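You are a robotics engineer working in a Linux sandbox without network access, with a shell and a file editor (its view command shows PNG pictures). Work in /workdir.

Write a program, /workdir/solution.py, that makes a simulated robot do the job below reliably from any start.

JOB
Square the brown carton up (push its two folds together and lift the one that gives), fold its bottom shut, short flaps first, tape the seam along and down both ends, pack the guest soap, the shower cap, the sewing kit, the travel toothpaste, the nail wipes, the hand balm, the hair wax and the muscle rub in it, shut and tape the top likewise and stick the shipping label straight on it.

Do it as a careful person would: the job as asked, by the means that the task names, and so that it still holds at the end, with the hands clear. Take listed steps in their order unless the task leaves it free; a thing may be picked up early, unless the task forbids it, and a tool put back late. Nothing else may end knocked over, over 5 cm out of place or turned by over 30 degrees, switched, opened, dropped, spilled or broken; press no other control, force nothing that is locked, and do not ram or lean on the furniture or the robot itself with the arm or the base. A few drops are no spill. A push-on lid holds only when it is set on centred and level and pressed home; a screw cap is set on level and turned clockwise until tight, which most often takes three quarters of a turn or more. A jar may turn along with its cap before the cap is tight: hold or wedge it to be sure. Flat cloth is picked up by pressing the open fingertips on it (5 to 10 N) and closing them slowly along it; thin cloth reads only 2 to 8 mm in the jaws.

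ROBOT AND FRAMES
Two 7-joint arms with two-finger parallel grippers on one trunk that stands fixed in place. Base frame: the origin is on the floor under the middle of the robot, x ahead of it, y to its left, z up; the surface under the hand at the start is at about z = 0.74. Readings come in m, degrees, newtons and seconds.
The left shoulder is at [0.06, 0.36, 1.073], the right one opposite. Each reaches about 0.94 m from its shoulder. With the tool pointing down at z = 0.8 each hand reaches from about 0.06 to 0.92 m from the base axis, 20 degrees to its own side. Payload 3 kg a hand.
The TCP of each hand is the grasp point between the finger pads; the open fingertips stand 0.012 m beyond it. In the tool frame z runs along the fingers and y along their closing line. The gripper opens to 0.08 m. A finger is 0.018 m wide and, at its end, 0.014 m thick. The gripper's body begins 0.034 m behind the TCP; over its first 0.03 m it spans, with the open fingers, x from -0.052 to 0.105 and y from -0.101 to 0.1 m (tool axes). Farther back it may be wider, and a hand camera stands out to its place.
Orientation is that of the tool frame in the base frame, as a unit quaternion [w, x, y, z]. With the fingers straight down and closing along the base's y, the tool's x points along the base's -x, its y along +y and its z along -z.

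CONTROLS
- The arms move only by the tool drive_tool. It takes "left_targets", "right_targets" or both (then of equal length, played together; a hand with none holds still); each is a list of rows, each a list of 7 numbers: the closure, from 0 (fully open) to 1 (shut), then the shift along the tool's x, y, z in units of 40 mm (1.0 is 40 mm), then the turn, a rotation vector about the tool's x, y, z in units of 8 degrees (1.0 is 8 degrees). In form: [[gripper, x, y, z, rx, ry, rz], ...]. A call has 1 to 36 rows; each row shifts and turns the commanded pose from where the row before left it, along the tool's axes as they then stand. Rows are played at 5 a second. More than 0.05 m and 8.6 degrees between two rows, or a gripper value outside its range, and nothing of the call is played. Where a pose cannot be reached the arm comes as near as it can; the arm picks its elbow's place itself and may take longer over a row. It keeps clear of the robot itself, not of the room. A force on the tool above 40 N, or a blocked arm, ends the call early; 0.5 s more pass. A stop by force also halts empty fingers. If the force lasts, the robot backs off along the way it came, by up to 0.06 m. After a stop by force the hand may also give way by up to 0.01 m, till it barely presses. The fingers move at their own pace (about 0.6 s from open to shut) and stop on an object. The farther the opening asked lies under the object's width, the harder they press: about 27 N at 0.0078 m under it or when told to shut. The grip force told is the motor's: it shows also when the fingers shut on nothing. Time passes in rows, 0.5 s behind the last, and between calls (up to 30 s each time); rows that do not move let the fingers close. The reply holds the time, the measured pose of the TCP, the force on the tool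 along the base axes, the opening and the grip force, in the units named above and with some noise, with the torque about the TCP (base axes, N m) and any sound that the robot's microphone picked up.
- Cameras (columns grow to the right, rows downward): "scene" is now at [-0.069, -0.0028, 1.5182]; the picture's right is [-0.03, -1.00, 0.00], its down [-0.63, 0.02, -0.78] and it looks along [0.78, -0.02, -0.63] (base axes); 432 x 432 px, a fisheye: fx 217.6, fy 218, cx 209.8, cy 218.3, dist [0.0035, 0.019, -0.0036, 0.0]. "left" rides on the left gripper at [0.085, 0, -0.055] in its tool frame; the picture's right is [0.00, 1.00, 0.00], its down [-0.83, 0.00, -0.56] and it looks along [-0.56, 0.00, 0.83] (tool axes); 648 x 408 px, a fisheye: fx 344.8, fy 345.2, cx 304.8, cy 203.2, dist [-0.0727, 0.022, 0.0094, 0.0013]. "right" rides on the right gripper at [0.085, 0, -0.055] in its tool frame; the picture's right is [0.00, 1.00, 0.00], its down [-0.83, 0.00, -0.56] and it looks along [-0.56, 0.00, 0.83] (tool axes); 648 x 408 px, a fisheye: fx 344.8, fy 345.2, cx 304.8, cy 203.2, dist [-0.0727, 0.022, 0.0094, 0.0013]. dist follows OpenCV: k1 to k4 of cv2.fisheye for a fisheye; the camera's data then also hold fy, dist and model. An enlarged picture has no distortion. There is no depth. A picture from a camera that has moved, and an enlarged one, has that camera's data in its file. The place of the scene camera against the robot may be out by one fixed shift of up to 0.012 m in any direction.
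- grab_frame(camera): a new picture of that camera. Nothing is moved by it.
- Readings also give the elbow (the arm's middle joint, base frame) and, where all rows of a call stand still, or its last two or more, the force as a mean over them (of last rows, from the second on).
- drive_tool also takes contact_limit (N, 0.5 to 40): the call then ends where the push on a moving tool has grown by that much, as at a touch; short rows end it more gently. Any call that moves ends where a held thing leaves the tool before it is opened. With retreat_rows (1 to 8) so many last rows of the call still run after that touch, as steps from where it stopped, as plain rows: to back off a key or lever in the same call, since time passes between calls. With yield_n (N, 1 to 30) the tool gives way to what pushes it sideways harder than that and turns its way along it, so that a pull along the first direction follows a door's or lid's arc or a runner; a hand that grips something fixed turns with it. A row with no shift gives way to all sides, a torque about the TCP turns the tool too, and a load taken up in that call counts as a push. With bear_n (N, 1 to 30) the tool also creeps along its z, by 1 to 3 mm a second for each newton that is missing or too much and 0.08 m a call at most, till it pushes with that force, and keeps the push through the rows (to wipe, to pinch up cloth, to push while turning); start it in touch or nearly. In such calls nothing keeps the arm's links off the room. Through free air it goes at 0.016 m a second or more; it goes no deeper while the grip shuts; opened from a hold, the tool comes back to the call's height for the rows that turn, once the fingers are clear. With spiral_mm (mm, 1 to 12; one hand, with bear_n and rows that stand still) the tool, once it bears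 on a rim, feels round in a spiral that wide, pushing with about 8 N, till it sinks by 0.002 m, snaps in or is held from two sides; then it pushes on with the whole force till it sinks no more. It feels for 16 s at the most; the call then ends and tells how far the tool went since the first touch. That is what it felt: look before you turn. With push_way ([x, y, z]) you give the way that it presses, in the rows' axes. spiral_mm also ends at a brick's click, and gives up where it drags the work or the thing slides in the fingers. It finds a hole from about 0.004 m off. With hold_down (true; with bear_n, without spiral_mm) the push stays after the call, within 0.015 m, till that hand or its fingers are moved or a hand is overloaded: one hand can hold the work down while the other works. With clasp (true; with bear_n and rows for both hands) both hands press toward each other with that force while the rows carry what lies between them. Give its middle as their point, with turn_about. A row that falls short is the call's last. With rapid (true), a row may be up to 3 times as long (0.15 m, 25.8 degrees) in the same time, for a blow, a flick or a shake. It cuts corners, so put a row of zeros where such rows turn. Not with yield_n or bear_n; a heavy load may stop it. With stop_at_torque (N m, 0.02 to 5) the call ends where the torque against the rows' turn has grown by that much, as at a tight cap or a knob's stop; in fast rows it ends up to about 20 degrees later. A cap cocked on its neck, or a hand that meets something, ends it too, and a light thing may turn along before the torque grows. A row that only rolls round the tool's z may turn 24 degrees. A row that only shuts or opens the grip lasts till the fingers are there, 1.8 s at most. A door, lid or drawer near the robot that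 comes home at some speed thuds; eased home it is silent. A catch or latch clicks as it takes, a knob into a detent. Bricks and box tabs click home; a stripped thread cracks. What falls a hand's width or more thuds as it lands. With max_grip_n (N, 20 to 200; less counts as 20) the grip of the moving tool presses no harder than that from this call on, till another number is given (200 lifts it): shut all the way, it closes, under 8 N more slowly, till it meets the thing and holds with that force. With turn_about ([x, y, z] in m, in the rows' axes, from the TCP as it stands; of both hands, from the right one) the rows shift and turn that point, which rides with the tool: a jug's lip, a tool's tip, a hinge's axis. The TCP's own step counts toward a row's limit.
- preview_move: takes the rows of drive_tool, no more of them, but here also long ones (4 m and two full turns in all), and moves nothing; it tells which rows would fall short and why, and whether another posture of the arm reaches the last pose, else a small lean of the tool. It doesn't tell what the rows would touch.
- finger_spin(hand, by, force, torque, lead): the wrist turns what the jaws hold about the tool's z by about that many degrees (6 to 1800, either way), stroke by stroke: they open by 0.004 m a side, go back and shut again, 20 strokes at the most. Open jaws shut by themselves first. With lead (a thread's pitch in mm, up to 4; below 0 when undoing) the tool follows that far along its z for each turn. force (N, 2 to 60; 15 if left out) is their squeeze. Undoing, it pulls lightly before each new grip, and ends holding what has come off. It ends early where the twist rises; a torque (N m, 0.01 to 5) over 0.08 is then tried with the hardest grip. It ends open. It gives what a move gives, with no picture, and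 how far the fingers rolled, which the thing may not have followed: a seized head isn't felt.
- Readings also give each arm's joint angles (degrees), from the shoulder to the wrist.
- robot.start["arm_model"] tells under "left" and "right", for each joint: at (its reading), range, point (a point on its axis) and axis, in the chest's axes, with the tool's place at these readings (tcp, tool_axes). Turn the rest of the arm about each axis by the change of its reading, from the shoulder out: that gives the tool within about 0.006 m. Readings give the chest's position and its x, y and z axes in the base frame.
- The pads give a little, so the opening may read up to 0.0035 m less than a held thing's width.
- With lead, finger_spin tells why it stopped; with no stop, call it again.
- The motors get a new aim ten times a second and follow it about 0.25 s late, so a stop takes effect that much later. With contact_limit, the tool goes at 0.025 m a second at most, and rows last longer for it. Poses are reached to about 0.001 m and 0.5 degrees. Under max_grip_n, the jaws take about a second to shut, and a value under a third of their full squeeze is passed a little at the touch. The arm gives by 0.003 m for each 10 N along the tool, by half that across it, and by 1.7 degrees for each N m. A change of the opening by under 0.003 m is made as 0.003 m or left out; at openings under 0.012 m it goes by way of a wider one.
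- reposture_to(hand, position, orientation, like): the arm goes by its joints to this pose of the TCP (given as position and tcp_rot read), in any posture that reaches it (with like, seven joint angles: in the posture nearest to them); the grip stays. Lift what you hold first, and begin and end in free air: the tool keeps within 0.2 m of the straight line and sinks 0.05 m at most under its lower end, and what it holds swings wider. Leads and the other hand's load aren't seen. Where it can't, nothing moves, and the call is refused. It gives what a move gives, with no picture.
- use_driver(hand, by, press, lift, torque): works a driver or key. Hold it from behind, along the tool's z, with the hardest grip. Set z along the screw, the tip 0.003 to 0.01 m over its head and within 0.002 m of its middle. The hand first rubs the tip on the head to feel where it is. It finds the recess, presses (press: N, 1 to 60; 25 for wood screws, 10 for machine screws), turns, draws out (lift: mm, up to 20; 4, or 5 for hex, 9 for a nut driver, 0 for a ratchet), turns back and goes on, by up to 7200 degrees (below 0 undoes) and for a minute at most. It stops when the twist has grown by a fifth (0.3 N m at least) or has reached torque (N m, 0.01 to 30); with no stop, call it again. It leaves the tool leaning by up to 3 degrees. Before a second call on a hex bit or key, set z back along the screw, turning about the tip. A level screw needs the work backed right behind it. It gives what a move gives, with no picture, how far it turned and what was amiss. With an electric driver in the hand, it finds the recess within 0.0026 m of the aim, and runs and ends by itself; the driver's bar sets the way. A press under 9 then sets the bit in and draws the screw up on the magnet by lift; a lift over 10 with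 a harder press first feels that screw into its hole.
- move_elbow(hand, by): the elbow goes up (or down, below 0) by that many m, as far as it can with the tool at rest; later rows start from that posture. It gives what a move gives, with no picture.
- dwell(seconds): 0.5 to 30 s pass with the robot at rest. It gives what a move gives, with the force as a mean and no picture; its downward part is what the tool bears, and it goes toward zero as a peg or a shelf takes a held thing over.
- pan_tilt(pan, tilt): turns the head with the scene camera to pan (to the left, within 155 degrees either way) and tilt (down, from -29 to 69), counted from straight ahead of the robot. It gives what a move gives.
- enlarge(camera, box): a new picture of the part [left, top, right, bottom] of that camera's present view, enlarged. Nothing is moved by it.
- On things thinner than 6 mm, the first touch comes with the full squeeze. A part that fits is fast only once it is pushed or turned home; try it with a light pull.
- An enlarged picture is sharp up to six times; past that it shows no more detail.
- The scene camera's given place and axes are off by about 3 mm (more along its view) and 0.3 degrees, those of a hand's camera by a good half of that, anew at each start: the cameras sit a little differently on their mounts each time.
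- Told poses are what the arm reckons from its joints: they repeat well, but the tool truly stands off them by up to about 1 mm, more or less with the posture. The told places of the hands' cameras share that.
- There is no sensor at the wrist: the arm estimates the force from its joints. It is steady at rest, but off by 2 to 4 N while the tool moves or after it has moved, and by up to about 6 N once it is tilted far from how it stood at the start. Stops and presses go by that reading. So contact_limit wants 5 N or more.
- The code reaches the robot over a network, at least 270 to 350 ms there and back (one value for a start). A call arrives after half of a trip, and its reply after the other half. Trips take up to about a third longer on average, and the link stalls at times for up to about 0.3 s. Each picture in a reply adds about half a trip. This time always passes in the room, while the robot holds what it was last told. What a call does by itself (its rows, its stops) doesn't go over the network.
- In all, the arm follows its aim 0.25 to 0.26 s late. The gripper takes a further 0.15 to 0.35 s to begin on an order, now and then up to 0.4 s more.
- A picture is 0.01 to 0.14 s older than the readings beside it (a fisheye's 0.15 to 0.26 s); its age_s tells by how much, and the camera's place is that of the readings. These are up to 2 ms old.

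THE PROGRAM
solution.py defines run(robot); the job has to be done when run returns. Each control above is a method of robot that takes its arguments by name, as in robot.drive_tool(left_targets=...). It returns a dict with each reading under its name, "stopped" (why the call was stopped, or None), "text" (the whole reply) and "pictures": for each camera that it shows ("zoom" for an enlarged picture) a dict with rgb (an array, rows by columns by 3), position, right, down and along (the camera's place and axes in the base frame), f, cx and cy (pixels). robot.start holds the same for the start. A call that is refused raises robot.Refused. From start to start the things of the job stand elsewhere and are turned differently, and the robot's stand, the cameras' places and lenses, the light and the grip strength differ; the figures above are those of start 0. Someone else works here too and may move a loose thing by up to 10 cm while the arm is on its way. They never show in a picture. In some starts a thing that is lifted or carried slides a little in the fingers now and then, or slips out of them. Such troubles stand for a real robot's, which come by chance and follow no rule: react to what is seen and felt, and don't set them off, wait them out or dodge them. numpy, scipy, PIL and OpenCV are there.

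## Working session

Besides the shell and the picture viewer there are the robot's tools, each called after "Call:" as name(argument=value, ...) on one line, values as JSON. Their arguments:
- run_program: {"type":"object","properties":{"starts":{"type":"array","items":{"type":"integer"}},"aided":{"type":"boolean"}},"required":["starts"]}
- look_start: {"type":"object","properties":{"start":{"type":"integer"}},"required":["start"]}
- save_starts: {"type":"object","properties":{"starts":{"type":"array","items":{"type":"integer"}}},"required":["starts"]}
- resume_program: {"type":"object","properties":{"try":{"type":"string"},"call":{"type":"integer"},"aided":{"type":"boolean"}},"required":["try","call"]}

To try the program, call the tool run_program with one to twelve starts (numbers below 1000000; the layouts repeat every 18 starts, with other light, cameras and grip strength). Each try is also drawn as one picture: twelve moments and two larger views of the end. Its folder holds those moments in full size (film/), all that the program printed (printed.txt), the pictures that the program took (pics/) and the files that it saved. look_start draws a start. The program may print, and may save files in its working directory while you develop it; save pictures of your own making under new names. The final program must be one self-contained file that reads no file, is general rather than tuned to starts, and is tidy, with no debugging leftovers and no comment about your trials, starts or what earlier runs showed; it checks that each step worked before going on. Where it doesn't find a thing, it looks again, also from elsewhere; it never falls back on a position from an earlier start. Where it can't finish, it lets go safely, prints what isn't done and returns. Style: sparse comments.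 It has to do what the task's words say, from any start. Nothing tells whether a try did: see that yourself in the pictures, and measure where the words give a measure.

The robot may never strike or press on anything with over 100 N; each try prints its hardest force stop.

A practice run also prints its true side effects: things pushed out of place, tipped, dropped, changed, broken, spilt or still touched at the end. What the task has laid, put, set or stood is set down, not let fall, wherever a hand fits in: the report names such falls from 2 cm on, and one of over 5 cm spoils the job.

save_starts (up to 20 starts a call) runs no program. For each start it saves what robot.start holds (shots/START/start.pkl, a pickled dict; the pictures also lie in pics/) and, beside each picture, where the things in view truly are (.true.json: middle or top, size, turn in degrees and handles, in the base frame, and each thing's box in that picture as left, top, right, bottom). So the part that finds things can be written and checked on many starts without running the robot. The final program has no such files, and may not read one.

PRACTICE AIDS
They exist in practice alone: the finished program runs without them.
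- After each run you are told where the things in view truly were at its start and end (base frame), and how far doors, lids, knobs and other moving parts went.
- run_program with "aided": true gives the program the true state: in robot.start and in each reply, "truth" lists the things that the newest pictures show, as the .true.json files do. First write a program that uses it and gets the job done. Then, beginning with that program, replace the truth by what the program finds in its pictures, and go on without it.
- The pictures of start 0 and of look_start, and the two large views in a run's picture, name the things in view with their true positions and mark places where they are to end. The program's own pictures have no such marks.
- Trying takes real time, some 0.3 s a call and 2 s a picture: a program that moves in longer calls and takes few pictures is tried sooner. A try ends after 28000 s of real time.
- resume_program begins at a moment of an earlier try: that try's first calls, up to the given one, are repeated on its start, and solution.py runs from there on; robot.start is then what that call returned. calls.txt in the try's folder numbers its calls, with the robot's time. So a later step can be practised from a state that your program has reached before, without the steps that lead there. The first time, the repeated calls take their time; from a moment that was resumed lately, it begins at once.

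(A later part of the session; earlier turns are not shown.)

```bash
cd /workdir; cat src/h_job.py | head -400
```

```text
# ---------------------------------------------------------------- the job

def within(frame, poses):
    return {hand: frame @ np.array(path) for hand, path in poses.items()}


def through(poses):
    return {hand: [pair[hand] for pair in poses] for hand in SIDE}


def require(condition, trouble):
    if not condition:
        raise Trouble(trouble)


class Job:
    def __init__(self, robot):
        self.arms = Arms(robot)
        self.table = self.clutter = self.spot = self.gun = self.gun_home = self.label = None
        self.tube, self.angle = None, 0
        self.carton, self.height, self.flaps = None, TALL, np.zeros(4)
        self.goods, self.unpacked = [], list(GOODS)
        self.held = self.last = None

    def let_go(self):
        """Sets down what a hand still holds, where it came from, and lifts both hands clear."""
        arms = self.arms
        arms.sync(*SIDE)
        if self.held:
            (hand, home), self.held = self.held, None
            if arms.width(hand) > .015:
                with suppress(Trouble):
                    arms.travel(self.carry_height(), **{hand: raised(home, .02)})
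                    arms.go(**{hand: raised(home, .001)}, speed=.03)
        for hand in SIDE:
            if arms.opening[hand] < arms.width(hand) - .002:
                with suppress(Trouble):
                    arms.jaws(hand, min(arms.width(hand) + .015, .08))
        for step in (lambda T, side: (0, .03 * side * (T[2, 2] > -.5), .01),
                     lambda T, side: (0, 0, max(0, 1.02 - T[2, 3])),
                     lambda T, side: (-.06 * (T[0, 3] > .64), .04 * side, .01)):
            with suppress(Trouble):
                arms.move_by(**{hand: step(arms.aim[hand], side) for hand, side in SIDE.items()})

    def look_again(self):
        if self.spot is None:
            return
        self.look_around()
        if self.carton is None:
            self.look_at_tube()
        else:
            self.look_at_carton(self.carton, self.flaps, (0, 0, 0, 0), (60, 60, -75, -75), (88, 88, 40, 40))

    def attempt(self, step, tries):
        for done in range(tries):
            try:
                if done:
                    self.look_again()
                return step()
            except Trouble:
                self.let_go()
                if done + 1 == tries:
                    raise

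    # ------------------------------------------------------------ looking

    def fixtures(self):
        return [part for pose, shape in ((self.gun, GUN), (self.label, FEEDER)) if pose is not None for part in placed(pose, shape)]

    def loose(self, but=None):
        return [part for good in self.goods if good is not but for part in good.shape()]

    def card(self):
        if self.carton is None:
            return placed(self.tube, tube_shape(self.angle if self.angle > 6 else 0))
        return placed(self.carton, carton_shape(self.height, self.flaps))

    def overviews(self):
        """Pictures of the whole table, each time from elsewhere."""
        for x, aside in ((.66, 0), (.6, -.08), (.64, .07)):
            views = []
            self.arms.opening.update(left=.08, right=.08)
            for y in ((.33, -.18), (.08, -.48)):
                self.arms.travel(1.05, **{hand: tool((x, y[i] + aside, 1.11), 0, -12) for i, hand in enumerate(SIDE)})
                views += [self.arms.view(hand) for hand in SIDE]
            yield views

    def survey(self):
        for views in self.overviews():
            self.table = find_table(views)
            self.gun, self.label = find_gun(views, self.table), find_label(views, self.table)
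            tube = find_tube(views, self.table, self.fixtures())
            if tube and self.gun is not None and self.label is not None:
                self.tube, self.angle = tube
                if self.see_goods(views):
                    break
        else:
            raise Trouble('not all things of the job were found')
        self.clutter = find_clutter(views, self.table, self.fixtures() + self.card() + self.loose())
        x = max(.645, Plan.POINTS[self.table][:, 0].min() + .1)
        self.spot = flat(x, max(0, self.gun[1, 3] + .34), -280 * (x - .645))

    def see_goods(self, views):
        handle = apply(self.gun, block((-.17, 0), (-.045, .01), (0, .055)))
        unmarked = {self.last.name: Plan.grown(self.clutter, .015) == 0} if self.last else None
        self.goods = find_goods(views, self.table, self.fixtures() + self.card() + [handle], self.unpacked, unmarked)
        return len(self.goods) == len(self.unpacked)

    def look_around(self):
        """Finds the gun, the label and the goods anew. The good last handled may be hidden by the open carton."""
        for views in self.overviews():
            gun, label = find_gun(views, self.table, self.gun), find_label(views, self.table)
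            self.gun, self.label = self.gun if gun is None else gun, self.label if label is None else label
            if self.see_goods(views):
                return
        missing = set(self.unpacked) - {good.name for good in self.goods}
        require(self.height == TOP and self.last and missing == {self.last.name}, 'one of the goods is lost')

    def close_views(self):
        """Pictures of the carton's place from the front corners, each time from elsewhere."""
        x, y = self.spot[:2, 3]
        height = 1.12 if self.height > TOP else 1.05
        for back, aside in ((.13, .22), (.17, .16), (.08, .27)):
            self.arms.opening.update(left=0, right=0)
            self.arms.travel(height - .06, **both(lambda side: tool((x - back, y + side * aside, height))))
            for hand in SIDE:
                if self.arms.wound(hand) > 15:
                    self.arms.unwind(hand)
            yield [self.arms.view(hand) for hand in SIDE]

    def look_at_tube(self):
        for views in self.close_views():
            if found := find_tube(views, self.table, self.fixtures() + self.loose()):
                self.tube, self.angle = found
                return
        raise Trouble('the carton does not lie where it should')

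    def look_at_carton(self, expected, *flaps):
        for views in self.close_views():
            if found := find_carton(views, self.table, self.fixtures() + self.loose(), self.height, expected, flaps):
                self.carton, self.flaps = found
                return views
        raise Trouble('the carton does not stand as it should')

    # ------------------------------------------------------------ goods

    def obstacles(self, parts):
        return Obstacles(np.maximum(Plan.heights(self.fixtures() + parts), self.clutter))

    def carry_height(self):
        return .88 if self.carton is None else .96

    def flat_spot(self):
        return flat(self.spot[0, 3], self.spot[1, 3] + .036, 0)

    def lane(self):
        """The part of the table that the carton, the hands and the gun need."""
        room = [block((-.3, x), (-.3, y), [1]) for x, y in ((.105, .245), (.135, .155), (.275, .05))]
        parts = placed(flat(*self.spot[:2, 3], 0), room) + [apply(self.gun, block((-.2, .05), (-.14, .11), [1]))]
        if self.carton is None:
            parts += [np.vstack(placed(self.tube, tube_shape(0)) + placed(self.flat_spot(), tube_shape(0)))]
        return Plan.grown(Plan.heights(parts), .008) > 0

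    def open_carton(self):
        return placed(raised(self.spot, TOP), carton_shape(TOP, (0, 0, -78, -78)))

    def get_ready(self, hand):
        """Parks the other hand, and unwinds this one's arm if need be."""
        arms = self.arms
        other, = set(SIDE) - {hand}
        parked = tool((.5, .45 * SIDE[other], 1.05))
        if apart(arms.aim[other], parked)[0] > .02:
            arms.travel(self.carry_height(), **{other: parked})
        if arms.wound(hand) > 45:
            arms.travel(self.carry_height(), **{hand: tool((.5, .25 * SIDE[hand], 1.08))})
            arms.unwind(hand)

    def approach(self, good, hand, pose, opening):
        """Brings the hand over the good, has a close look, and goes down to `pose` in the good's frame."""
        arms = self.arms
        self.get_ready(hand)
        arms.opening[hand] = max(opening, .04)
        arms.travel(self.carry_height(), **{hand: raised(good.pose @ pose, .06)})
        evidence = good_evidence([arms.view(hand)], self.table, self.fixtures() + self.card() + self.loose(good))
        seen, fit = evidence.locate(good.shape(np.eye(4)), *good.pose[:2, 3], [yaw_of(good.pose)], .004)
        if good.round:
            seen[:3, :3] = good.pose[:3, :3]
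        distance, angle = apart(seen, good.pose)
        require(fit > .2 and distance < .012 and angle < 15, f'the {good.name} is not where it was')
        good.pose, arms.opening[hand] = seen, opening
        arms.go(**{hand: [raised(seen @ pose, z) for z in (.06, .03)]}, speed=.06)
        arms.go(**{hand: seen @ pose}, contact_limit=12)

    def take(self, good, grip):
        self.last = good
        self.approach(good, grip.hand, grip.pose, grip.opening)
        width = self.arms.jaws(grip.hand, 0)
        require(min(good.size) - .005 < width < grip.opening - .003, f'the {good.name} is not well gripped')
        self.held = grip.hand, good.pose @ grip.pose

    def draw_near(self, candidates):
        for good in candidates:
            if plan := pull(good, self.obstacles(self.card() + self.loose(good))):
                hand, press, path = plan
                move = inverse(good.pose) @ path
                self.approach(good, hand, raised(press, .004), 0)
                self.arms.go(**{hand: good.pose @ raised(press, -.003)}, speed=.02)
                self.arms.go(**{hand: good.pose @ move @ raised(press, -.003)}, speed=.04, spin=15)
                self.arms.move_by(**{hand: (0, 0, .06)})
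                good.pose = good.pose @ move[-1]
                return True

    def carry(self, good, grip, goal):
        """Brings the held good over the goal, no higher than it takes to clear what stands on the way."""
        arms, hand = self.arms, grip.hand
        ground = TABLE + np.maximum(Plan.grown(self.obstacles(self.card() + self.loose(good)).heights, .03), .03)
        body = np.vstack([hand_points(grip.width), *good.shape(inverse(grip.pose))])
        path = np.array(sweep(hand, arms.aim[hand], goal, 17))
        levels = [T[2, 3] + (Plan.at(ground, apply(T, body)) - apply(T, body)[:, 2]).max() + .02 for T in path]
        path[:, 2, 3] = np.minimum(maximum_filter1d(levels, 3), self.carry_height())
        arms.go(**{hand: path[0]})
        arms.go(**{hand: path[1:]}, rest=1)
        arms.sync(hand, share=.3)

    def release(self, good, grip, slack):
        width = self.arms.width(grip.hand)
        require(width > .015, f'the {good.name} slipped out')
        self.arms.jaws(grip.hand, min(width + slack, .08))
        self.held = self.last = None
        self.arms.move_by(**{grip.hand: (0, 0, self.carry_height() - self.arms.aim[grip.hand][2, 3])})

    def set_aside(self, candidates):
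        """Moves one of these goods to a free place."""
        later = self.obstacles(self.open_carton())
        allowed = (Plan.depth(self.table) > .025) & ~self.lane()
        for good in candidates:
            now = self.obstacles(self.card() + self.loose(good))
            plans = [(*free_place(good, grip, now, later, allowed), grip) for grip in grips(good, now, False)[:4]]
            cost, place, grip = min(plans, key=lambda plan: plan[0] + plan[2].cost, default=(np.inf, None, None))
            if cost < np.inf:
                self.take(good, grip)
                self.carry(good, grip, place @ grip.pose)
                self.arms.go(**{grip.hand: raised(place @ grip.pose, .02)}, speed=.12)
                self.arms.go(**{grip.hand: raised(place @ grip.pose, .001)}, speed=.03)
                self.release(good, grip, grip.opening - grip.width)
                good.pose = place
                return True

    def make_room(self):
        """Clears the carton's lane of goods, and slides the flat carton to its spot."""
        later = self.obstacles(self.open_carton())
        for _ in range(3 * len(GOODS)):
            lane = self.lane()
            awkward = [good for good in self.goods if Plan.at(lane, good.shape()[0]).any() or not grips(good, later, True)]
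            awkward.sort(key=lambda good: good.pose[0, 3])
            if self.set_aside(awkward):
                continue
            distance, angle = apart(self.tube, self.flat_spot())
            if self.angle < 12 and (distance > .012 or angle > 4):
                self.slide_flat()
            elif not self.draw_near(awkward):
                require(not any(Plan.at(lane, good.shape()[0]).any() for good in self.goods), 'goods stay in the way')
                return
        raise Trouble('the goods stay in the way')

    def put_in(self, good, grip):
        x, y, behind = BERTHS[good.name]
        heading = 180 if x < 0 else 0
        berth = self.carton @ shift(x, y, LONG_CREASE + CARD - .034) @ turn('z', heading) @ tool((-behind, 0, 0))
        self.take(good, grip)
        self.carry(good, grip, berth)
        self.arms.go(**{grip.hand: raised(berth, .075)}, speed=.12)
        try:
            self.arms.go(**{grip.hand: berth}, contact_limit=12)
        except Trouble:
            require(self.arms.pose(grip.hand)[2, 3] < berth[2, 3] + .024, f'the {good.name} does not go in')
        self.release(good, grip, .012)
        self.goods.remove(good)
        self.unpacked.remove(good.name)

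    def put_next_in(self):
        """Packs the next good, or else moves it or a neighbour so that it can be taken."""
        good = self.goods[0]
        if ways := grips(good, self.obstacles(self.card() + self.loose(good)), True):
            self.put_in(good, ways[0])
            return True
        distances = {other: apart(other.pose, good.pose)[0] for other in self.goods}
        near = sorted((other for other in self.goods if distances[other] < .16), key=distances.get)
        return self.set_aside(near) or self.draw_near([good])

    def push_carton(self, y):
        """Pushes the open carton sideways, with two fingers against the inside of a long wall."""
        hand = 'left' if y > self.carton[1, 3] else 'right'
        side, goal = SIDE[hand], flat(self.spot[0, 3], y, yaw_of(self.spot), self.carton[2, 3])
        inside, against = (tool((0, side * (WIDE / 2 - HALF_FINGER - gap), LONG_CREASE - .008), -90 * side) for gap in (.015, 0))
        self.get_ready(hand)
        self.arms.opening[hand] = .08
        self.arms.travel(self.carry_height(), **{hand: raised(self.carton @ inside, .055)})
        self.arms.go(**{hand: self.carton @ inside}, contact_limit=10)
        self.arms.go(**{hand: [self.carton @ against, goal @ against, goal @ inside]}, speed=.06)
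        self.arms.move_by(**{hand: (0, 0, .12)})
        self.look_at_carton(goal, self.flaps)
        self.look_around()

    def pack(self):
        """A good that the carton hides or hems in is fetched while the carton is pushed out of the way."""
        later, middle = self.obstacles(self.open_carton()), self.spot[1, 3]
        for _ in range(2 * len(GOODS)):
            lost = len(self.goods) < len(self.unpacked)
            if abs(self.carton[1, 3] - middle) > .05:
                if lost:
                    print(f'The {self.last.name} is not on the table; it may have fallen into the carton.')
                    self.unpacked, self.last = [good.name for good in self.goods], None
                hemmed = [good for good in self.goods if not grips(good, later, True)]
                if not (self.set_aside(hemmed) or self.draw_near(hemmed)):
                    self.push_carton(middle)
            elif not self.unpacked:
                return self.look_at_carton(self.carton, self.flaps)
            elif lost or not self.put_next_in():
                stray = self.last if lost else self.goods[0]
                self.push_carton(middle + (.14 if stray.pose[1, 3] < middle else -.14))
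        raise Trouble('the goods cannot be taken')

    # ------------------------------------------------------------ the carton

    def slide_flat(self):
        def pressing(pose, z):
            return within(pose, {'left': fingertip((-.02, .05, z), 0, 15, 1), 'right': fingertip((0, -.2, z), -90)})
        goal = self.flat_spot()
        self.arms.opening.update(left=.04, right=.04)
        self.arms.travel(.9, **pressing(self.tube, .025))
        self.arms.go(**pressing(self.tube, .0055), speed=.03, rest=1)
        self.arms.go(**through([pressing(blend(self.tube, goal, share), .0055) for share in (.5, 1)]), speed=.08, spin=15, rest=1)
        self.arms.go(**pressing(goal, .03))
        self.look_at_tube()

    def pop_open(self):
        """Pushes the folds together, anew if the left one rides up the fingers, and lifts the right one."""
        def squeeze(*steps):
            arms.go(**within(self.tube, through([squeezing(*step) for step in steps])), speed=.03, rest=1)
            return arms.squeeze()
        arms, first = self.arms, self.angle if self.angle > 6 else 2.3
        arms.travel(.9, **within(raised(self.tube, .025), squeezing(first, -.006)))
        for _ in range(3):
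            squeeze((first, -.006))
            more = np.clip((34 - squeeze((first, .016))) / 2000, 0, .006)
            if fold_height(arms.view('left'), arms.pose('left')) < .0075:
                break
        lifting = (2.3, .016 + more), (6, .015 + more), (10, .013 + more), (15, .01), (20, .007), (30, .004), (35, .003)
        if squeeze(*(step for step in lifting if step[0] >= first)) < 11:
            return True
        squeeze((20, .004), (4, .006))

    def bend_open(self):
        """Bends the carton well past square, for its creases spring back."""
        arms, tube = self.arms, self.tube
        arms.opening.update(left=.06, right=.06)
        try:
            if self.pop_open():
                arms.go(**within(tube, through([bending(angle) for angle in np.linspace(35, 137, 21)])), speed=.06, rest=2)
                back = [bending(130), bending(120), bending(110, 90), bending(100, 90), bending(90, 82)]
                arms.go(**within(tube, through(back)), speed=.06)
        finally:
            arms.move_by(left=(0, .03, .015), right=(0, -.03, .015))

    def square_up(self):
        for _ in range(6):
            distance, angle = apart(self.tube, self.flat_spot())
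            if self.angle > 60:
                return
            require(self.angle < 35, 'the carton stays half open')
            if self.angle < 12 and (distance > .012 or angle > 4):
                self.slide_flat()
            else:
                self.bend_open()
                self.look_at_tube()
        raise Trouble('the carton does not open')

    def clasp(self, path, hold, half):
        """Takes the carton between both hands at `hold`, and carries its middle along the path."""
        def at(middle, squeeze=.007):
            return clasping(middle @ hold, half - squeeze)
        arms, (start, *between, end) = self.arms, path
        arms.opening.update(left=.04, right=.04)
        arms.go(**at(raised(start, .05), -.045))
        arms.go(**at(start, -.012), speed=.1)
        arms.go(**at(start), speed=.03, rest=2)
        require(arms.squeeze() > 5, 'the carton is not between the hands')
        arms.go(**through([at(middle) for middle in between]), speed=.08, spin=22, rest=1)
        arms.go(**at(raised(end, .001)), speed=.02, rest=2)
        arms.go(**at(raised(end, .001), -.02), speed=.08)

    def tip_over(self, start, hold, half, end, lift):
        """Tips the carton, whose middle is at `start`, forward by a quarter turn to stand at `end`."""
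        def at(share, z):
            middle = blend(start, end, share)
            return raised(middle, z - middle[2, 3]) @ turn('y', 90 * share)
        first, last = start[2, 3], end[2, 3]
```

```bash
cd /workdir; cat src/h_job.py | tail -n +401; cat src/z_run.py
```

```text
        steps = (0, first), (0, first + .03), (.17, lift), (.5, lift + .005), (.8, lift), (1, last + .015), (1, last)
        self.clasp([at(*step) for step in steps], hold, half)

    def recentre(self):
        """Brings the carton back to its spot if it was pushed off it, unless spread flaps cover its sides."""
        goal = raised(self.spot, self.height)
        distance, angle = apart(self.carton, goal)
        if (distance > .015 or angle > 7) and min(self.flaps) > -10:
            self.clasp([self.carton, raised(self.carton, .006), raised(goal, .006), goal], shift(0, 0, .03), FLANK)
            self.arms.move_by(left=(0, .04, .1), right=(0, -.04, .1))
            self.look_at_carton(goal, self.flaps)

    def stand_up(self):
        middle = self.tube @ shift(0, -(WIDE / 2 + .028) * cos(self.angle), FLANK)
        end = flat(self.spot[0, 3] + .02, self.spot[1, 3], 0, TABLE + TALL)
        self.tip_over(middle, shift(0, 0, .028) @ turn('y', -30), END, end, .9)
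        self.arms.move_by(left=(0, .02, .1), right=(0, -.02, .1))
        self.look_at_carton(end @ turn('z', 90), np.zeros(4))

    def straighten(self):
        """Turns and shifts the carton to its spot by a pinch on a long flap."""
        goal = raised(self.spot, self.height)
        pinch = tool((0, FLANK - CARD / 2, TALL - .015), 180)
        for _ in range(4):
            distance, angle = apart(self.carton, goal)
            if distance < .012 and angle < 3:
                return
            self.arms.opening['left'] = .04
            self.arms.travel(goal[2, 3] + .17, left=raised(self.carton @ pinch, .04))
            self.arms.go(left=self.carton @ pinch, speed=.08)
            self.arms.jaws('left', 0)
            self.arms.go(left=[raised(blend(self.carton, goal, share), .002) @ pinch for share in np.linspace(0, 1, 7)], speed=.1, spin=30)
            self.arms.go(left=goal @ pinch, speed=.02)
            self.arms.jaws('left', .04)
            self.arms.move_by(left=(0, 0, .05))
            self.look_at_carton(goal, self.flaps)
        raise Trouble('the carton cannot be turned')

    def fold_short_bottom(self):
        def tuck(angles, gap=0.):
            return within(self.carton, both(lambda side: [tucking_across(side, angle, gap) for angle in angles]))
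        self.arms.opening.update(left=.08, right=.08)
        self.arms.travel(1.05, **within(raised(self.carton, .04), both(lambda side: tucking_across(side, 0, .025))))
        self.arms.go(**tuck([0], .015))
        self.arms.go(**tuck(np.linspace(0, 150, 13)), speed=.05, rest=2)
        self.arms.go(**tuck(np.linspace(150, 60, 7)), speed=.08)
        self.arms.move_by(left=(0, .03, .09), right=(0, -.03, .09))
        self.look_at_carton(self.carton, (85, 85, 0, 0))
        require(min(self.flaps[:2]) > 45, 'the short bottom flaps are not folded')

    def fold_long_bottom(self):
        def fold(angles, gap=0.):
            return within(self.carton, both(lambda side: [folding(side, angle, gap) for angle in angles]))
        arms = self.arms
        arms.opening.update(left=.06, right=.06)
        arms.travel(1.05, **within(raised(self.carton, .04), both(lambda side: folding(side, 0, .035))))
        arms.go(**fold([0], .012))
        arms.go(**fold(np.linspace(0, 90, 10)), speed=.05, rest=1)
        arms.go(**fold(np.linspace(80, 30, 5)), speed=.08)
        arms.move_by(left=(0, .03, .05), right=(0, -.03, .05))
        self.look_at_carton(self.carton, (90, 90, 45, 45))
        require(min(self.flaps[2:]) > 25, 'the long bottom flaps are not folded')

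    def shut_bottom(self):
        arms = self.arms
        self.recentre()
        arms.opening['left'] = .07
        arms.travel(1.02, left=self.carton @ straddling(.08))
        arms.go(left=self.carton @ straddling(.029), speed=.08, rest=1)
        for gap, opening, speed in ((.009, .058, .05), (-.009, .05, .03)):
            arms.opening['left'] = opening
            arms.go(left=self.carton @ straddling(gap), speed=speed)
        self.tape(BOTTOM_TAIL)

    def turn_over(self):
        middle = self.carton
        on_end, upright = (flat(*self.spot[:2, 3], 0, TABLE + z) for z in (END, TOP))
        self.tip_over(middle, shift(0, 0, .015) @ turn('y', -55), FLANK, on_end, .92)
        self.tip_over(on_end, shift(-.04, 0, 0) @ turn('y', -90), FLANK, upright, .92)
        self.arms.move_by(left=(0, .04, .1), right=(0, -.04, .1))
        self.height = TOP
        self.look_at_carton(upright, np.zeros(4))
        self.straighten()

    def splay(self):
        def push(angles, gap=0.):
            return within(self.carton, both(lambda side: [splaying(side, angle, gap) for angle in angles]))
        arms = self.arms
        arms.opening.update(left=.06, right=.06)
        arms.travel(.98, **within(raised(self.carton, .06), both(lambda side: splaying(side, 0, .016))))
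        arms.go(**push([0], .016), speed=.1)
        arms.go(**push(np.linspace(0, -145, 13)), speed=.06, rest=2)
        arms.go(**push(np.linspace(-145, -30, 7)), speed=.1)
        arms.move_by(left=(0, 0, .08), right=(0, 0, .08))
        self.look_at_carton(self.carton, (0, 0, -78, -78))
        require(max(self.flaps[2:]) < -60, 'the long top flaps are not spread')

    def fold_short_top(self):
        def tuck(angles, gap=0.):
            return within(self.carton, both(lambda side: [tucking(side, angle, gap) for angle in angles]))
        arms = self.arms
        arms.opening.update(left=.08, right=0)
        arms.travel(.98, **both(lambda side: shift(0, .05 * side, .07) @ self.carton @ tucking(side, 0, .012)))
        arms.go(**within(raised(self.carton, .06), both(lambda side: tucking(side, 0, .012))))
        arms.go(**tuck([0], .012), speed=.1)
        arms.go(**tuck(np.linspace(0, 112, 9)), speed=.06, rest=2)
        arms.go(**tuck(np.linspace(112, 40, 7)), speed=.1)
        arms.move_by(left=(0, 0, .07), right=(0, 0, .07))
        arms.move_by(left=(0, .12, 0), right=(0, -.12, 0))
        self.look_at_carton(self.carton, (55, 55, *self.flaps[2:]))
        require(min(self.flaps[:2]) > 35, 'the short top flaps are not folded')

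    def shut_top(self):
        def shove(side, angles, gap=0.):
            return [carton @ shoving(side, angle, gap, .06 if side < 0 else 0) for angle in angles]
        self.recentre()
        arms, carton = self.arms, self.carton
        left, right = np.where(self.flaps[2:] < -10, -78, 0)
        arms.opening.update(left=0, right=.05)
        arms.travel(.98, left=carton @ palming(.14), right=shift(0, -.03, .08) @ shove(-1, [right], .02)[0])
        arms.go(right=shove(-1, [right], .02), speed=.1)
        if right < 0:
            arms.go([carton @ palming(gap) for gap in (.05, .01, -.005)], speed=.05, rest=1)
        arms.go(right=shove(-1, np.linspace(right, 62, 13)), speed=.08, rest=1)
        arms.go(carton @ palming(.1 if right < 0 else .14), speed=.08)
        arms.opening['left'] = .05
        arms.go(shift(0, .03, .1) @ shove(1, [left], .02)[0], shove(-1, (70, 80, 88)), speed=.1)
        arms.go(shove(1, [left], .02), shove(-1, [90], -.002), speed=.1, rest=1)
        arms.go(shove(1, np.linspace(left, 80, 14)), speed=.08, rest=2)
        arms.go(shove(1, np.linspace(70, -20, 6)) + [shift(0, .02, .05) @ shove(1, [-20])[0]], speed=.1)
        arms.opening['left'] = .058
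        arms.travel(0, left=raised(carton @ straddling(.012, 0), .05))
        arms.go(carton @ straddling(.012, 0), speed=.1)
        arms.go([carton @ straddling(0, angle) for angle in np.linspace(0, 80, 7)], speed=.06)
        arms.go(carton @ straddling(-.009), speed=.03, rest=1)
        arms.move_by(right=(0, -.08, .08))
        self.tape(TOP_TAIL)

    # ------------------------------------------------------------ tape

    def gun_grip(self):
        """The grip on the gun's handle, tilted no more than it takes to keep the hand off the label's feeder."""
        feeder = Obstacles(Plan.heights(placed(self.label, FEEDER)))
        handle = shift(0, -.0175, .03)
        for tilt in range(0, 13, 2):
            grip = raised(self.gun, .0003 * tilt) @ handle @ turn('x', -tilt) @ inverse(handle) @ GUN_GRIP
            if feeder.cost('right', np.array([grip, grip @ turn('z', -8)]), .055).max() < np.inf:
                break
        return grip, tilt

    def take_gun(self):
        arms = self.arms
        for _ in range(4):
            arms.opening['right'] = .055
            arms.travel(.93, right=self.gun @ shift(-.04, 0, .16) @ GUN_GRIP)
            found = find_gun([arms.view('right')], self.table, self.gun)
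            require(found is not None, 'the tape gun is not where it was')
            moved, self.gun = apart(found, self.gun)[0] > .015, found
            if moved:
                continue
            grip, _ = self.gun_grip()
            arms.travel(0, right=raised(grip @ turn('z', -8), .05))
            try:
                arms.go(right=grip @ turn('z', -8), contact_limit=12)
                arms.go(right=grip, rest=1)
                require(.018 < arms.jaws('right', 0) < .034, 'the tape gun is not well gripped')
                self.gun_home = found if self.gun_home is None else self.gun_home
                arms.go(right=[raised(grip, .1), self.over_gun()], speed=.15)
                self.held = 'right', grip
                return
            except Trouble:
                arms.jaws('right', .055)
        raise Trouble('the tape gun cannot be taken')

    def over_gun(self):
        return shift(.7, self.gun[1, 3], max(.94, self.carton[2, 3] + .12)) @ GUN_GRIP

    def put_gun_back(self):
        arms = self.arms
        if not self.held:
            self.take_gun()
        require(arms.width('right') > .015, 'the tape gun slipped out')
        self.gun = self.gun_home
        grip, tilt = self.gun_grip()
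        home = raised(grip, .002 + .06 * sin(tilt))
        x, y, z = (inverse(self.carton) @ arms.aim['right'] @ ROLLER)[:3, 3]
        if abs(y) < .15:
            x, tilt = (x + .015, 0) if x > 0 else (x - .03, 40)
            off, up = (self.carton @ shift(0, y, 0) @ rolling(x, height, tilt) @ inverse(ROLLER) for height in (z + .005, TOP + .04))
            arms.go(right=off, speed=.15, spin=20)
            arms.go(right=[up, shift(0, -.14, 0) @ up, self.over_gun()])
        arms.travel(.88, right=raised(home, .03))
        arms.go(right=home, speed=.03, rest=1)
        arms.jaws('right', .055)
        self.held = self.gun_home = None
        arms.go(right=[home @ turn('z', -8), raised(home, .15) @ turn('z', -8)], speed=.15, spin=20)

    def tape(self, tail):
        """The left hand already holds both long flaps down; a stop of the right one eases that push."""
        arms = self.arms
        push = arms.now['left_force'][2]
        self.take_gun()
        if (lost := push - arms.now['left_force'][2]) > 5:
            arms.move_by(speed=.02, left=(0, 0, -lost * GIVE))
        try:
            self.roll_tape(tail)
        finally:
            self.attempt(self.put_gun_back, 4)
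        arms.move_by(left=(0, .02, .06))
        self.look_at_carton(self.carton, np.full(4, 90))
        require(min(self.flaps) > 70, 'the tape does not hold the flaps')

    def roll_tape(self, tail):
        """Up the far end, along the seam and down the near end, where the blade cuts it."""
        arms, roller = self.arms, ROLLER.copy()
        far, near, top, low = END + ROLLER_RADIUS, -END - ROLLER_RADIUS, TOP + ROLLER_RADIUS, TOP - tail

        def holding(x, z, tilt):
            return self.carton @ rolling(x, z, tilt) @ inverse(roller)

        def roll(*points, speed=.03, **options):
            """Tells whether tape was heard coming off the roll."""
            before = arms.sounds.count('rip')
            arms.go(right=[holding(*point) for point in points], speed=speed, **options)
            return arms.sounds.count('rip') > before

        def lag(normal):
            return self.carton[:3, :3] @ normal @ ((arms.pose('right') - arms.aim['right']) @ roller)[:3, 3]

        def correct(direction, by):
            roller[:3, 3] += self.carton[:3, :3] @ direction @ arms.aim['right'][:3, :3] * by

        def bear(point, normal, preload):
            """From free air on, corrects the roller's place in the hand until the carton holds it back by the preload."""
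            idle = lag(normal)
            for _ in range(6):
                roll(point, speed=.02, rest=1)
                missing = preload - lag(normal) + idle
                if abs(missing) < .0008:
                    return
                correct(normal, np.clip(1.2 * missing, -.006, .006))
            require(abs(missing) < .002, 'the tape gun does not meet the carton')

        def roll_on_end(clear, pressed, heights, tilt, preload):
            """If no tape runs on the last stretch, the gun has swung in the jaws, and the seam is sought to either side."""
            for failures, aside in enumerate(np.diff((0, .018, .009, 0, -.009, .027, 0))):
                roll((clear, heights[0], tilt), speed=.1, rest=1)
                bear((pressed, heights[0], tilt), (np.sign(clear), 0, 0), preload + .0003 * failures)
                if [roll((pressed, z, tilt), speed=.02, rest=1) for z in heights[1:]][-1]:
                    return
                roll((clear, heights[-1], tilt))
                correct((0, -1, 0), aside)
            raise Trouble('the tape does not stick to an end of the carton')

        above = holding(far + .013, TOP + .028, 0)
        arms.go(right=[shift(0, -.15, 0) @ above, above], rest=1)
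        arms.sync('right', share=.5)
        arms.sounds.clear()
        roll_on_end(far + .013, far - .015, (low, low + .018), 0, .01)
        whole = roll((far - .015, TOP - .006, 0), (far - .012, top, 0), (END - .006, top + .004, 0), (END - .014, top + .004, 0), speed=.02, rest=1)
        bear((END - .014, top - .005, 0), (0, 0, 1), .0042)
        roll((END - .04, top - .005, 0))
        arms.go([self.carton @ straddling(.014), self.carton @ steadying(.012)], rest=2)
        arms.sync('left')
        arms.go(self.carton @ steadying(-.0065), speed=.03)
        whole &= roll((0, top - .005, 5), (.005 - END, top - .005, 10), speed=.04)
        roll((-.006 - END, top + .002, 30), (near - .004, TOP + .004, 55), spin=20, rest=2)
        tilt = np.clip(55 + WRIST_LIMIT - arms.joint('right', 5), 50, 70)
        roll((near - .005, TOP - .006, tilt), spin=20)
        roll_on_end(near - .005, near + .007, (TOP - .013, low + .022, low + .004), tilt, np.interp(tilt, (60, 70), (.004, .0035)))
        whole &= 'snap' not in arms.sounds
        roll((near - .008, low + .004, tilt), (near - .008, low + .008, 40), spin=18)
        for deeper in np.arange(0, .015, .002):
            roll((near + deeper, low + .008, 40), rest=2)
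            if 'snap' in arms.sounds:
                break
        require(whole, 'the tape does not lie in one piece')

    # ------------------------------------------------------------ the label

    def take_label(self):
        """The hand tilts and rolls by way of poses that keep the wrist within its range."""
        arms = self.arms
        arms.opening['right'] = .06
        arms.travel(.98, left=tool((.55, .35, 1)), right=self.label @ tool((-.05, 0, LABEL_HEIGHT + .14), 0, 14))
        found = find_label([arms.view('right')], self.table)
        require(found is not None, 'the label is not where it was')
        self.label = found
        lifted = found @ shift(-.03, 0, .12) @ pinching(0)
        point, heading = lifted[:3, 3], yaw_of(found) + 25
        tilting = [tool((.6, -.4, 1.02), -70), tool((.65, point[1], 1), heading, 30, 90), tool(point, heading, 56, 90), lifted]
        arms.travel(0, right=tilting[0])
        arms.go(right=tilting[1:] + [raised(found @ pinching(.05), .07)])
        arms.go(right=found @ pinching(.04), speed=.1, rest=1)
        arms.go(right=found @ pinching(0), speed=.04)
        with suppress(Trouble):
            arms.jaws('right', 0)
        arms.go(right=[found @ shift(-.01, 0, .02) @ pinching(0), lifted], speed=.05)
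        arms.go(right=tilting[2::-1], speed=.15)

    def stick_label(self):
        def lay(*steps, **options):
            arms.go(right=[carton @ laying(*step) for step in steps], **options)

        arms, carton, upright = self.arms, self.carton, tool((.6, -.3, 1.02), 150)
        self.take_label()
        arms.travel(0, right=upright)
        lay((35, -.011, .14), rest=1)
        arms.opening['left'] = .052
        arms.travel(0, left=shift(0, .1, 0) @ carton @ pinning(.0725, .025, .05))
        lay((35, -.011, .085), (35, -.014, .072), (42, -.026, .056), (50, -.035, .038), (58, -.038, .022), speed=.04, spin=15)
        arms.go(carton @ pinning(.0725, .025, .012), speed=.1)
        arms.go(carton @ pinning(.0725, .025, -.005), speed=.03, rest=1)
        arms.jaws('right', .012)
        lay((58, -.044, .021), (58, -.056, .021), (58, -.064, .022), (58, -.08, .025), speed=.02)
        arms.go(right=[carton @ laying(58, -.1, .08), shift(0, -.2, .06) @ carton @ laying(58, -.1, .08), upright])
        arms.move_by(left=(0, 0, .015))
        arms.opening['left'] = .042
        for x in (.021, .007, -.007, -.021):
            arms.go(carton @ pinning(x, .005, .008), speed=.05, rest=1)
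            arms.go(carton @ pinning(x, .005, -.0045), speed=.03, rest=1)
            arms.go(carton @ pinning(x, .005, .008), speed=.05)
        arms.move_by(left=(0, .1, .1))
        views = self.look_at_carton(carton, self.flaps)
        askew = find_stuck_label(views, self.carton @ LABEL_PLACE)
        require(askew is not None, 'the label is not on the carton')
        if abs(askew) > 10:
            print(f'The label sticks {abs(askew):.0f} degrees askew.')


def run(robot):
    job = Job(robot)
    steps = [
        ('finding the things', job.survey, 2),
        ('making room', job.make_room, 6),
        ('squaring the carton up', job.square_up, 3),
        ('standing it on end', job.stand_up, 3),
        ('folding the short bottom flaps', job.fold_short_bottom, 3),
        ('turning it seam forward', job.straighten, 3),
        ('folding the long bottom flaps', job.fold_long_bottom, 3),
        ('taping the bottom', job.shut_bottom, 4),
        ('turning it over', job.turn_over, 3),
        ('spreading the top flaps', job.splay, 3),
        ('packing the goods', job.pack, 8),
        ('folding the short top flaps', job.fold_short_top, 3),
        ('shutting and taping the top', job.shut_top, 4),
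        ('sticking the label on', job.stick_label, 3),
    ]
    for done, (_, step, tries) in enumerate(steps):
        try:
            job.attempt(step, tries)
        except Trouble as trouble:
            print(f'Stopped because {trouble}. Not done:', ', '.join(name for name, *_ in steps[done:]))
            return
```

```bash
cd /workdir; cat src/a_base.py src/b_shapes.py src/e_arms.py src/g_poses.py
```

```text
"""Squares a flat carton up, tapes its bottom, packs it, tapes its top and labels it."""
import re
from contextlib import suppress
from dataclasses import dataclass

import cv2
import numpy as np
from scipy.ndimage import maximum_filter1d
from scipy.spatial.transform import Rotation

SIDE = {'left': 1, 'right': -1}
TABLE = 0.74
TIP, HALF_FINGER = 0.012, 0.009
WRIST_LIMIT = 158  # degrees of the fifth joint, less a margin
GIVE = 0.0003  # of the arm, for each newton along the tool

LONG, WIDE, CARD, FLAP = 0.22, 0.15, 0.0035, 0.075
LONG_CREASE, SHORT_CREASE = 0.051, 0.047  # above the carton's middle
TOP, END, FLANK = 0.0528, LONG / 2 + CARD, WIDE / 2 + CARD
TALL = LONG_CREASE + FLAP
LABEL_HEIGHT, LABEL_LONG, LABEL_WIDE = 0.075, 0.114, 0.076

# name: size, hue, least strength of colour, range of lightness
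GOODS = {
    'guest soap': ((.062, .042, .026), 89, .4, (-3, 1)),
    'shower cap': ((.060, .040, .024), -58, .3, (0, 1)),
    'sewing kit': ((.064, .042, .022), 6, .85, (-.45, 1)),
    'travel toothpaste': ((.084, .028, .026), -168, .5, (-3, 1)),
    'nail wipes': ((.070, .030, .030), -38, .6, (-3, 0)),
    'hand balm': ((.040, .040, .036), -107, .4, (-3, 1)),
    'hair wax': ((.040, .040, .036), -7, .45, (-3, -.25)),
    'muscle rub': ((.040, .040, .036), 143, .45, (-3, 1)),
}
# name: where in the carton its middle goes, and how far behind that the fingers hold it
BERTHS = {
    'guest soap': (0, -.023, -.008), 'shower cap': (.07, -.023, .017), 'sewing kit': (-.07, -.023, .017),
    'travel toothpaste': (.047, -.027, 0), 'nail wipes': (-.047, -.027, 0),
    'hand balm': (.052, .023, 0), 'hair wax': (.005, .023, 0), 'muscle rub': (-.052, .023, 0),
}
CARD_HUE, GUN_HUE = 5, -35


class Trouble(Exception):
    pass


# ---------------------------------------------------------------- geometry

def shift(x, y=None, z=None):
    T = np.eye(4)
    T[:3, 3] = x if y is None else (x, y, z)
    return T


def turn(axis, degrees):
    T = np.eye(4)
    i, j = {'x': (1, 2), 'y': (2, 0), 'z': (0, 1)}[axis]
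    T[i, i] = T[j, j] = cos(degrees)
    T[j, i], T[i, j] = sin(degrees), -sin(degrees)
    return T


def sin(degrees):
    return np.sin(np.radians(degrees))


def cos(degrees):
    return np.cos(np.radians(degrees))


def wrap(degrees, period=360):
    return (degrees + period / 2) % period - period / 2


def flat(x, y, yaw, z=TABLE):
    return shift(x, y, z) @ turn('z', yaw)


def yaw_of(T):
    return np.degrees(np.arctan2(T[1, 0], T[0, 0]))


def apply(T, points):
    return np.asarray(points, float) @ T[:3, :3].T + T[:3, 3]


def inverse(T):
    return np.linalg.inv(T)


def rotvec(T):
    return Rotation.from_matrix(T[:3, :3]).as_rotvec()


def apart(A, B):
    D = inverse(A) @ B
    return np.linalg.norm(D[:3, 3]), np.degrees(np.linalg.norm(rotvec(D)))


def blend(A, B, share):
    T = shift(A[:3, 3] + (B[:3, 3] - A[:3, 3]) * share)
    T[:3, :3] = A[:3, :3] @ Rotation.from_rotvec(rotvec(inverse(A) @ B) * share).as_matrix()
    return T


def raised(T, by):
    return shift(0, 0, by) @ T


def tool(point, heading=0., lean=0., roll=0.):
    """Fingers down, then leant so that they point along `heading`. Unless rolled, the camera is behind them."""
    return shift(point) @ turn('z', heading) @ turn('y', 180 - lean) @ turn('z', roll)


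def fingertip(point, heading=0., lean=0., edge=0):
    """The tool with its tip at a point: the tip's middle, or its edge toward (1) or away from (-1) the heading."""
    return tool(point, heading, lean) @ shift(edge * HALF_FINGER, 0, -TIP)


def both(path):
    return {hand: path(side) for hand, side in SIDE.items()}


def block(xs, ys, zs):
    return np.array([[x, y, z] for x in xs for y in ys for z in zs], float)


def drum(x, y, radius, zs):
    return np.array([[x + radius * cos(a), y + radius * sin(a), z] for a in range(0, 360, 20) for z in zs])


def placed(T, parts):
    return [apply(T, part) for part in parts]


# ---------------------------------------------------------------- shapes, each a list of convex parts

GUN_RED = [block((-.153, -.023), (-.027, -.008), (.016, .044)), drum(.034, .009, .037, [.053])]
GUN = GUN_RED + [drum(.034, .009, .054, (0, .058)), block((-.03, .154), (-.063, -.01), (0, .055))]
LABEL = [block((-LABEL_LONG / 2, LABEL_LONG / 2), (-LABEL_WIDE / 2, LABEL_WIDE / 2), [LABEL_HEIGHT])]
FEEDER = LABEL + [block((-.03, .08), (-.058, .058), (0, LABEL_HEIGHT))]


def tube_shape(angle):
    """The carton on its side, from flat (0) to square (90), about the middle of the wall that it lies on."""
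    low = [(y, z) for y in (LONG / 2 + .001, -LONG / 2 - .001) for z in (.001, .009)]
    high = [(y - WIDE * cos(angle), z + WIDE * sin(angle)) for y, z in low]
    return [np.array([[x, y, z] for x in (-TALL, TALL) for y, z in low + high])]


def carton_shape(height, flaps):
    """The upright carton about its middle; the flaps (near, far, left, right) count inward from upright."""
    parts = [block((-END, END), (-FLANK, FLANK), (-height, LONG_CREASE))]
    for heading, angle in zip((180, 0, 90, -90), flaps):
        out, half, crease = (LONG / 2, WIDE / 2, SHORT_CREASE) if heading % 180 == 0 else (WIDE / 2, LONG / 2, LONG_CREASE)
        hinge = turn('z', heading) @ shift(out + CARD / 2, 0, crease) @ turn('y', -angle)
        parts.append(apply(hinge, block((-CARD / 2, CARD / 2), (-half, half), (0, FLAP))))
    return parts


def hand_points(opening):
    across = np.linspace(-.101, .101, 15)
    fingers = [[x, side * (opening / 2 + y), z] for side in (-1, 1) for x in (-.009, 0, .009)
               for y, z in ((0, TIP), (.007, TIP), (.014, TIP), (.014, -.004), (.02, -.018), (.025, -.03))]
    return np.vstack([fingers, block((-.02, 0, .02), across, [-.034]), block((-.03, .03), across, (-.06, -.1)),
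                      block([-.052], (-.016, 0, .016), (-.04, -.06, -.082)),
                      block((.073, .09, .107), (-.014, 0, .014), (-.045, -.08)), drum(0, 0, .046, (-.11, -.15, -.2))])


@dataclass(eq=False)
class Good:
    name: str
    size: tuple
    round: bool
    pose: np.ndarray

    def shape(self, pose=None):
        a, b, height = self.size
        part = drum(0, 0, a / 2, (0, height)) if self.round else block((-a / 2, a / 2), (-b / 2, b / 2), (0, height))
        return [apply(self.pose if pose is None else pose, part)]


# ---------------------------------------------------------------- moving

def heading_of(T):
    return np.degrees(np.arctan2(-T[..., 1, 0] - T[..., 0, 1], T[..., 1, 1] - T[..., 0, 0]))


def from_shoulder(hand, point):
    return point - (.06, .36 * SIDE[hand], 1.073)


def twist(hand, T):
    """How far the wrist is rolled from the middle of its range."""
    out = from_shoulder(hand, T[..., :3, 3])
    return wrap(heading_of(T) - np.degrees(np.arctan2(out[..., 1], out[..., 0])) + 45 * SIDE[hand])


def reachable(hand, T, limit=.708):
    wrist = from_shoulder(hand, T[..., :3, 3] - .2104 * T[..., :3, 2])
    along = (wrist * T[..., :3, 2]).sum(-1)
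    across = np.sqrt((wrist ** 2).sum(-1) - along ** 2)
    cramped = (across < .31) & (np.hypot(along, across) < .62)
    return (np.hypot(along, across - .088) < limit) & (abs(twist(hand, T)) < 155) & ~cramped


def sweep(hand, A, B, count=5):
    """Poses from A to B, with the wrist rolling the way round that it can."""
    by = wrap(heading_of(B) - heading_of(A))
    if max(A[2, 2], B[2, 2]) < -.6:
        by += 360 * round((twist(hand, B) - twist(hand, A) - by) / 360)
    return [blend(A, B @ turn('z', by), share) @ turn('z', -by * share) for share in np.linspace(0, 1, count)]


class Arms:
    def __init__(self, robot):
        self.robot, self.now, self.sounds = robot, robot.start, []
        self.aim = {hand: self.pose(hand) for hand in SIDE}
        self.opening = {hand: self.width(hand) for hand in SIDE}

    def pose(self, hand):
        T = shift(self.now[hand + '_position'])
        T[:3, :3] = Rotation.from_quat(np.roll(self.now[hand + '_tcp_rot'], -1)).as_matrix()
        return T

    def width(self, hand):
        return self.now[hand + '_width']

    def squeeze(self):
        """The force with which the hands press what lies between them."""
        return (self.now['left_force'][1] - self.now['right_force'][1]) / 2

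    def view(self, hand):
        return View(self.robot.grab_frame(camera=hand)['pictures'][hand], self.pose(hand), self.width(hand))

    def sync(self, *hands, share=1.):
        """Takes the measured poses for the commanded ones, or in part, to follow their slow drift."""
        for hand in hands:
            self.aim[hand] = blend(self.aim[hand], self.pose(hand), share)

    def row(self, hand, T):
        step, self.aim[hand] = inverse(self.aim[hand]) @ T, T
        return [float(v) for v in (np.clip(1 - self.opening[hand] / .08, 0, 1), *step[:3, 3] / .04, *np.degrees(rotvec(step)) / 8)]

    def go(self, left=None, right=None, speed=.22, spin=40., rest=0, **options):
        """Drives the hands, in step, through a pose or a list of poses each."""
        paths = {hand: [self.aim[hand], *np.reshape(path, (-1, 4, 4))]
                 for hand, path in zip(SIDE, (left, right)) if path is not None}
        legs = max(map(len, paths.values())) - 1
        paths = {hand: path + path[-1:] * (legs + 2 - len(path)) for hand, path in paths.items()}
        rows = [5 * max(max(np.divide(apart(*path[i:i + 2]), (speed, spin))) for path in paths.values()) for i in range(legs)]
        marks = np.cumsum([0] + [n + 1e-9 if n < 2 else np.ceil(n) for n in rows])
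        steps = np.interp(np.linspace(0, marks[-1], int(np.ceil(marks[-1])) + 1)[1:], marks, range(legs + 1))
        steps = [*steps] + [legs] * rest
        for first in range(0, len(steps), 36):
            targets = {hand + '_targets': [self.row(hand, blend(*path[int(s):int(s) + 2], s % 1)) for s in steps[first:first + 36]]
                       for hand, path in paths.items()}
            self.now = self.robot.drive_tool(**targets, **options)
            self.sounds += re.findall(r'\w+', ' '.join(re.findall(r'^heard:(.*)', self.now['text'], re.M)))
            if self.now['stopped']:
                self.sync(*paths)
                raise Trouble(self.now['stopped'])
            if 'out of reach' in self.now['text']:
                self.sync(*paths)
        if any((np.array(apart(self.aim[hand], path[-1])) > (.006, 4)).any() for hand, path in paths.items()):
            raise Trouble('a pose is out of reach')

    def travel(self, height, speed=.22, **goals):
        """Up to a height, across and down to the goals, all of it in free air."""
        def lifted(T):
            return raised(T, max(0, height - T[2, 3]))
        self.go(**{hand: sweep(hand, lifted(self.aim[hand]), lifted(goal)) + [goal] for hand, goal in goals.items()},
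                speed=speed, rest=1)
        self.sync(*goals, share=.3)

    def move_by(self, speed=.15, **shifts):
        self.go(**{hand: shift(by) @ self.aim[hand] for hand, by in shifts.items()}, speed=speed)

    def jaws(self, hand, opening):
        self.opening[hand] = opening
        self.go(**{hand: self.aim[hand]}, rest=3)
        return self.width(hand)

    def joint(self, hand, number):
        return self.now[hand + '_joint angles'][number - 1]

    def wound(self, hand):
        return abs(self.joint(hand, 3))

    def unwind(self, hand):
        """Turns the upper arm back to its middle while the tool keeps its pose, if there is a way."""
        q, T = self.now[hand + '_joint angles'], self.aim[hand]
        try:
            self.now = self.robot.reposture_to(
                hand=hand, position=T[:3, 3].tolist(), like=[q[0] + q[2], -15, 0, q[3], 0, q[5], q[6]],
                orientation=np.roll(Rotation.from_matrix(T[:3, :3]).as_quat(), 1).tolist())
        except self.robot.Refused:
            return
        if self.now['stopped']:
            self.sync(hand)


# ---------------------------------------------------------------- where the hands go, in the carton's frames

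def way(degrees):
    return np.array([cos(degrees), sin(degrees)])


def at_folds(left, right, left_lean, right_lean):
    """A fingertip of each hand at (y, z) on the lying carton, the cameras facing each other."""
    return {'left': fingertip((0, *left), 90, -left_lean, -1), 'right': fingertip((0, *right), -90, right_lean, -1)}


def squeezing(angle, squeeze):
    """The left fold held down and the right one lifted, both pushed together."""
    left = LONG / 2 + .002 - squeeze + CARD * sin(angle) * (angle > 30), np.interp(angle, (15, 35), (.0036, .0061))
    right = -LONG / 2 - WIDE * cos(angle) + squeeze, WIDE * sin(angle) - .004
    return at_folds(left, right, 10, np.interp(angle, (10, 40), (8, 0)))


def bending(angle, wall=None):
    """The tube bent to an angle; it rolls up on its right lower edge, so that its right wall stands at `wall`."""
    wall = np.interp(angle, (0, 35, 50, 60, 90, 120, 150), (0, 35, 48, 52, 65, 82, 100)) if wall is None else wall
    foot = np.array([-LONG / 2 + np.interp(angle, (35, 90, 150), (0, -.02, 0)), CARD])
    up, out, lean = way(180 - wall), CARD * way(90 - wall), .4 * max(0, angle - 70)
    left = foot + LONG * way(angle - wall) + .01 * up + out
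    right = foot + WIDE * up - out - .007 * way(180 - max(wall, 90 - lean))
    return at_folds(left, right, max(10, wall - 28), -lean)


def clasping(frame, half):
    return both(lambda side: frame @ fingertip((0, side * half, 0), 90 * side, -80, -1))


def on_flap(angle, along, off, out=WIDE / 2, crease=LONG_CREASE):
    """The point (outward, up) that lies `along` a flap from its crease and `off` its outer face."""
    return (out + CARD / 2, crease) + along * way(90 + angle) + (off + CARD / 2) * way(angle)


def on_short_flap(angle, along, off):
    return on_flap(angle, along, off, LONG / 2, SHORT_CREASE)


def tucking_across(side, angle, gap=0.):
    """The back of a wide open finger on a short flap, while the seam runs from left to right."""
    out, z = on_short_flap(angle, .035, gap)
    return turn('z', -90) @ fingertip((0, side * (out + .053), z))


def tucking(side, angle, gap=0.):
    """A finger of the open left hand on the near short flap, the shut right hand on the far one."""
    thick, aside = (.013, .0465) if side > 0 else (.026, 0)
    out, z = on_short_flap(angle, .05, gap + thick / 2 * abs(cos(angle)) + .003 * sin(angle))
    return fingertip((-side * (out + aside), 0, z), 90 * side, -20)


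def on_long_flap(side, angle, along, lean, gap=0., face=1, x=0.):
    """Fingertips on the outer (1) or inner (-1) face of a long flap."""
    out, z = on_flap(angle, along, face * (CARD / 2 + gap + HALF_FINGER * abs(cos(angle + lean))) - CARD / 2)
    return fingertip((x, side * out, z), -90 * side, lean)


def folding(side, angle, gap=0.):
    return on_long_flap(side, angle, .05, np.interp(angle, (0, 90), (45, 30)), gap)


def splaying(side, angle, gap=0.):
    return on_long_flap(side, angle, .045, 15, gap, -1)


def shoving(side, angle, gap=0., x=0.):
    """Fingers that slant by 45 degrees: their backs lift a splayed long flap by its edge, then their tips fold it."""
    if angle >= -45:
        return on_long_flap(side, angle, np.interp(angle, (-45, 20), (.06, .048)), 45, gap, x=x)
    out, z = on_flap(angle, FLAP, 0) - .015 * way(45) - (HALF_FINGER + gap) * way(135)
    return fingertip((x, side * out, z), -90 * side, 45)


def palming(gap):
    """The left hand's body across both short flaps, its shut fingers between them."""
    return tool((0, .042, SHORT_CREASE + CARD / 2 + gap), -90, -5) @ shift(0, 0, .034)


def straddling(gap, angle=90):
    """The left hand's fingers on either side of the seam at its near end, the outer one on the left flap."""
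    out, z = on_flap(angle, .048, gap)
    return fingertip((-.097, out - .029, z), 0, 20, -1)


def steadying(gap):
    return fingertip((0, .06, TOP + gap), -90, 40, -1)


# Leant and skewed, so that the handle's tail lies against the hand's camera and the gun cannot twist in the jaws.
GUN_GRIP = tool((-.044, -.0175, .027), 0, 25) @ turn('z', -16)
ROLLER = inverse(GUN_GRIP) @ shift(.1415, -.0505, .025)
ROLLER_RADIUS = .012
BOTTOM_TAIL, TOP_TAIL = .056, .048
LABEL_PLACE = shift(0, -.036, TOP)


def rolling(x, z, tilt):
    """The gun's roller across the seam at (x, z), the gun nose down and tilted toward the robot."""
    return shift(x, 0, z) @ turn('y', 90 - tilt) @ turn('x', 90)


def pinching(back):
    """Fingers above and below the label's overhang, pointing at the line where it bends up from the feeder."""
    return tool((-.019, 0, LABEL_HEIGHT + .0005), 0, 56, 90) @ shift(0, 0, -.0315 - back)


def laying(slope, x, z):
    return LABEL_PLACE @ tool((x, 0, z), 0, 90 - slope, 90)


def pinning(x, y, gap):
    return LABEL_PLACE @ fingertip((x, y, gap), -90, 45, -1)
```

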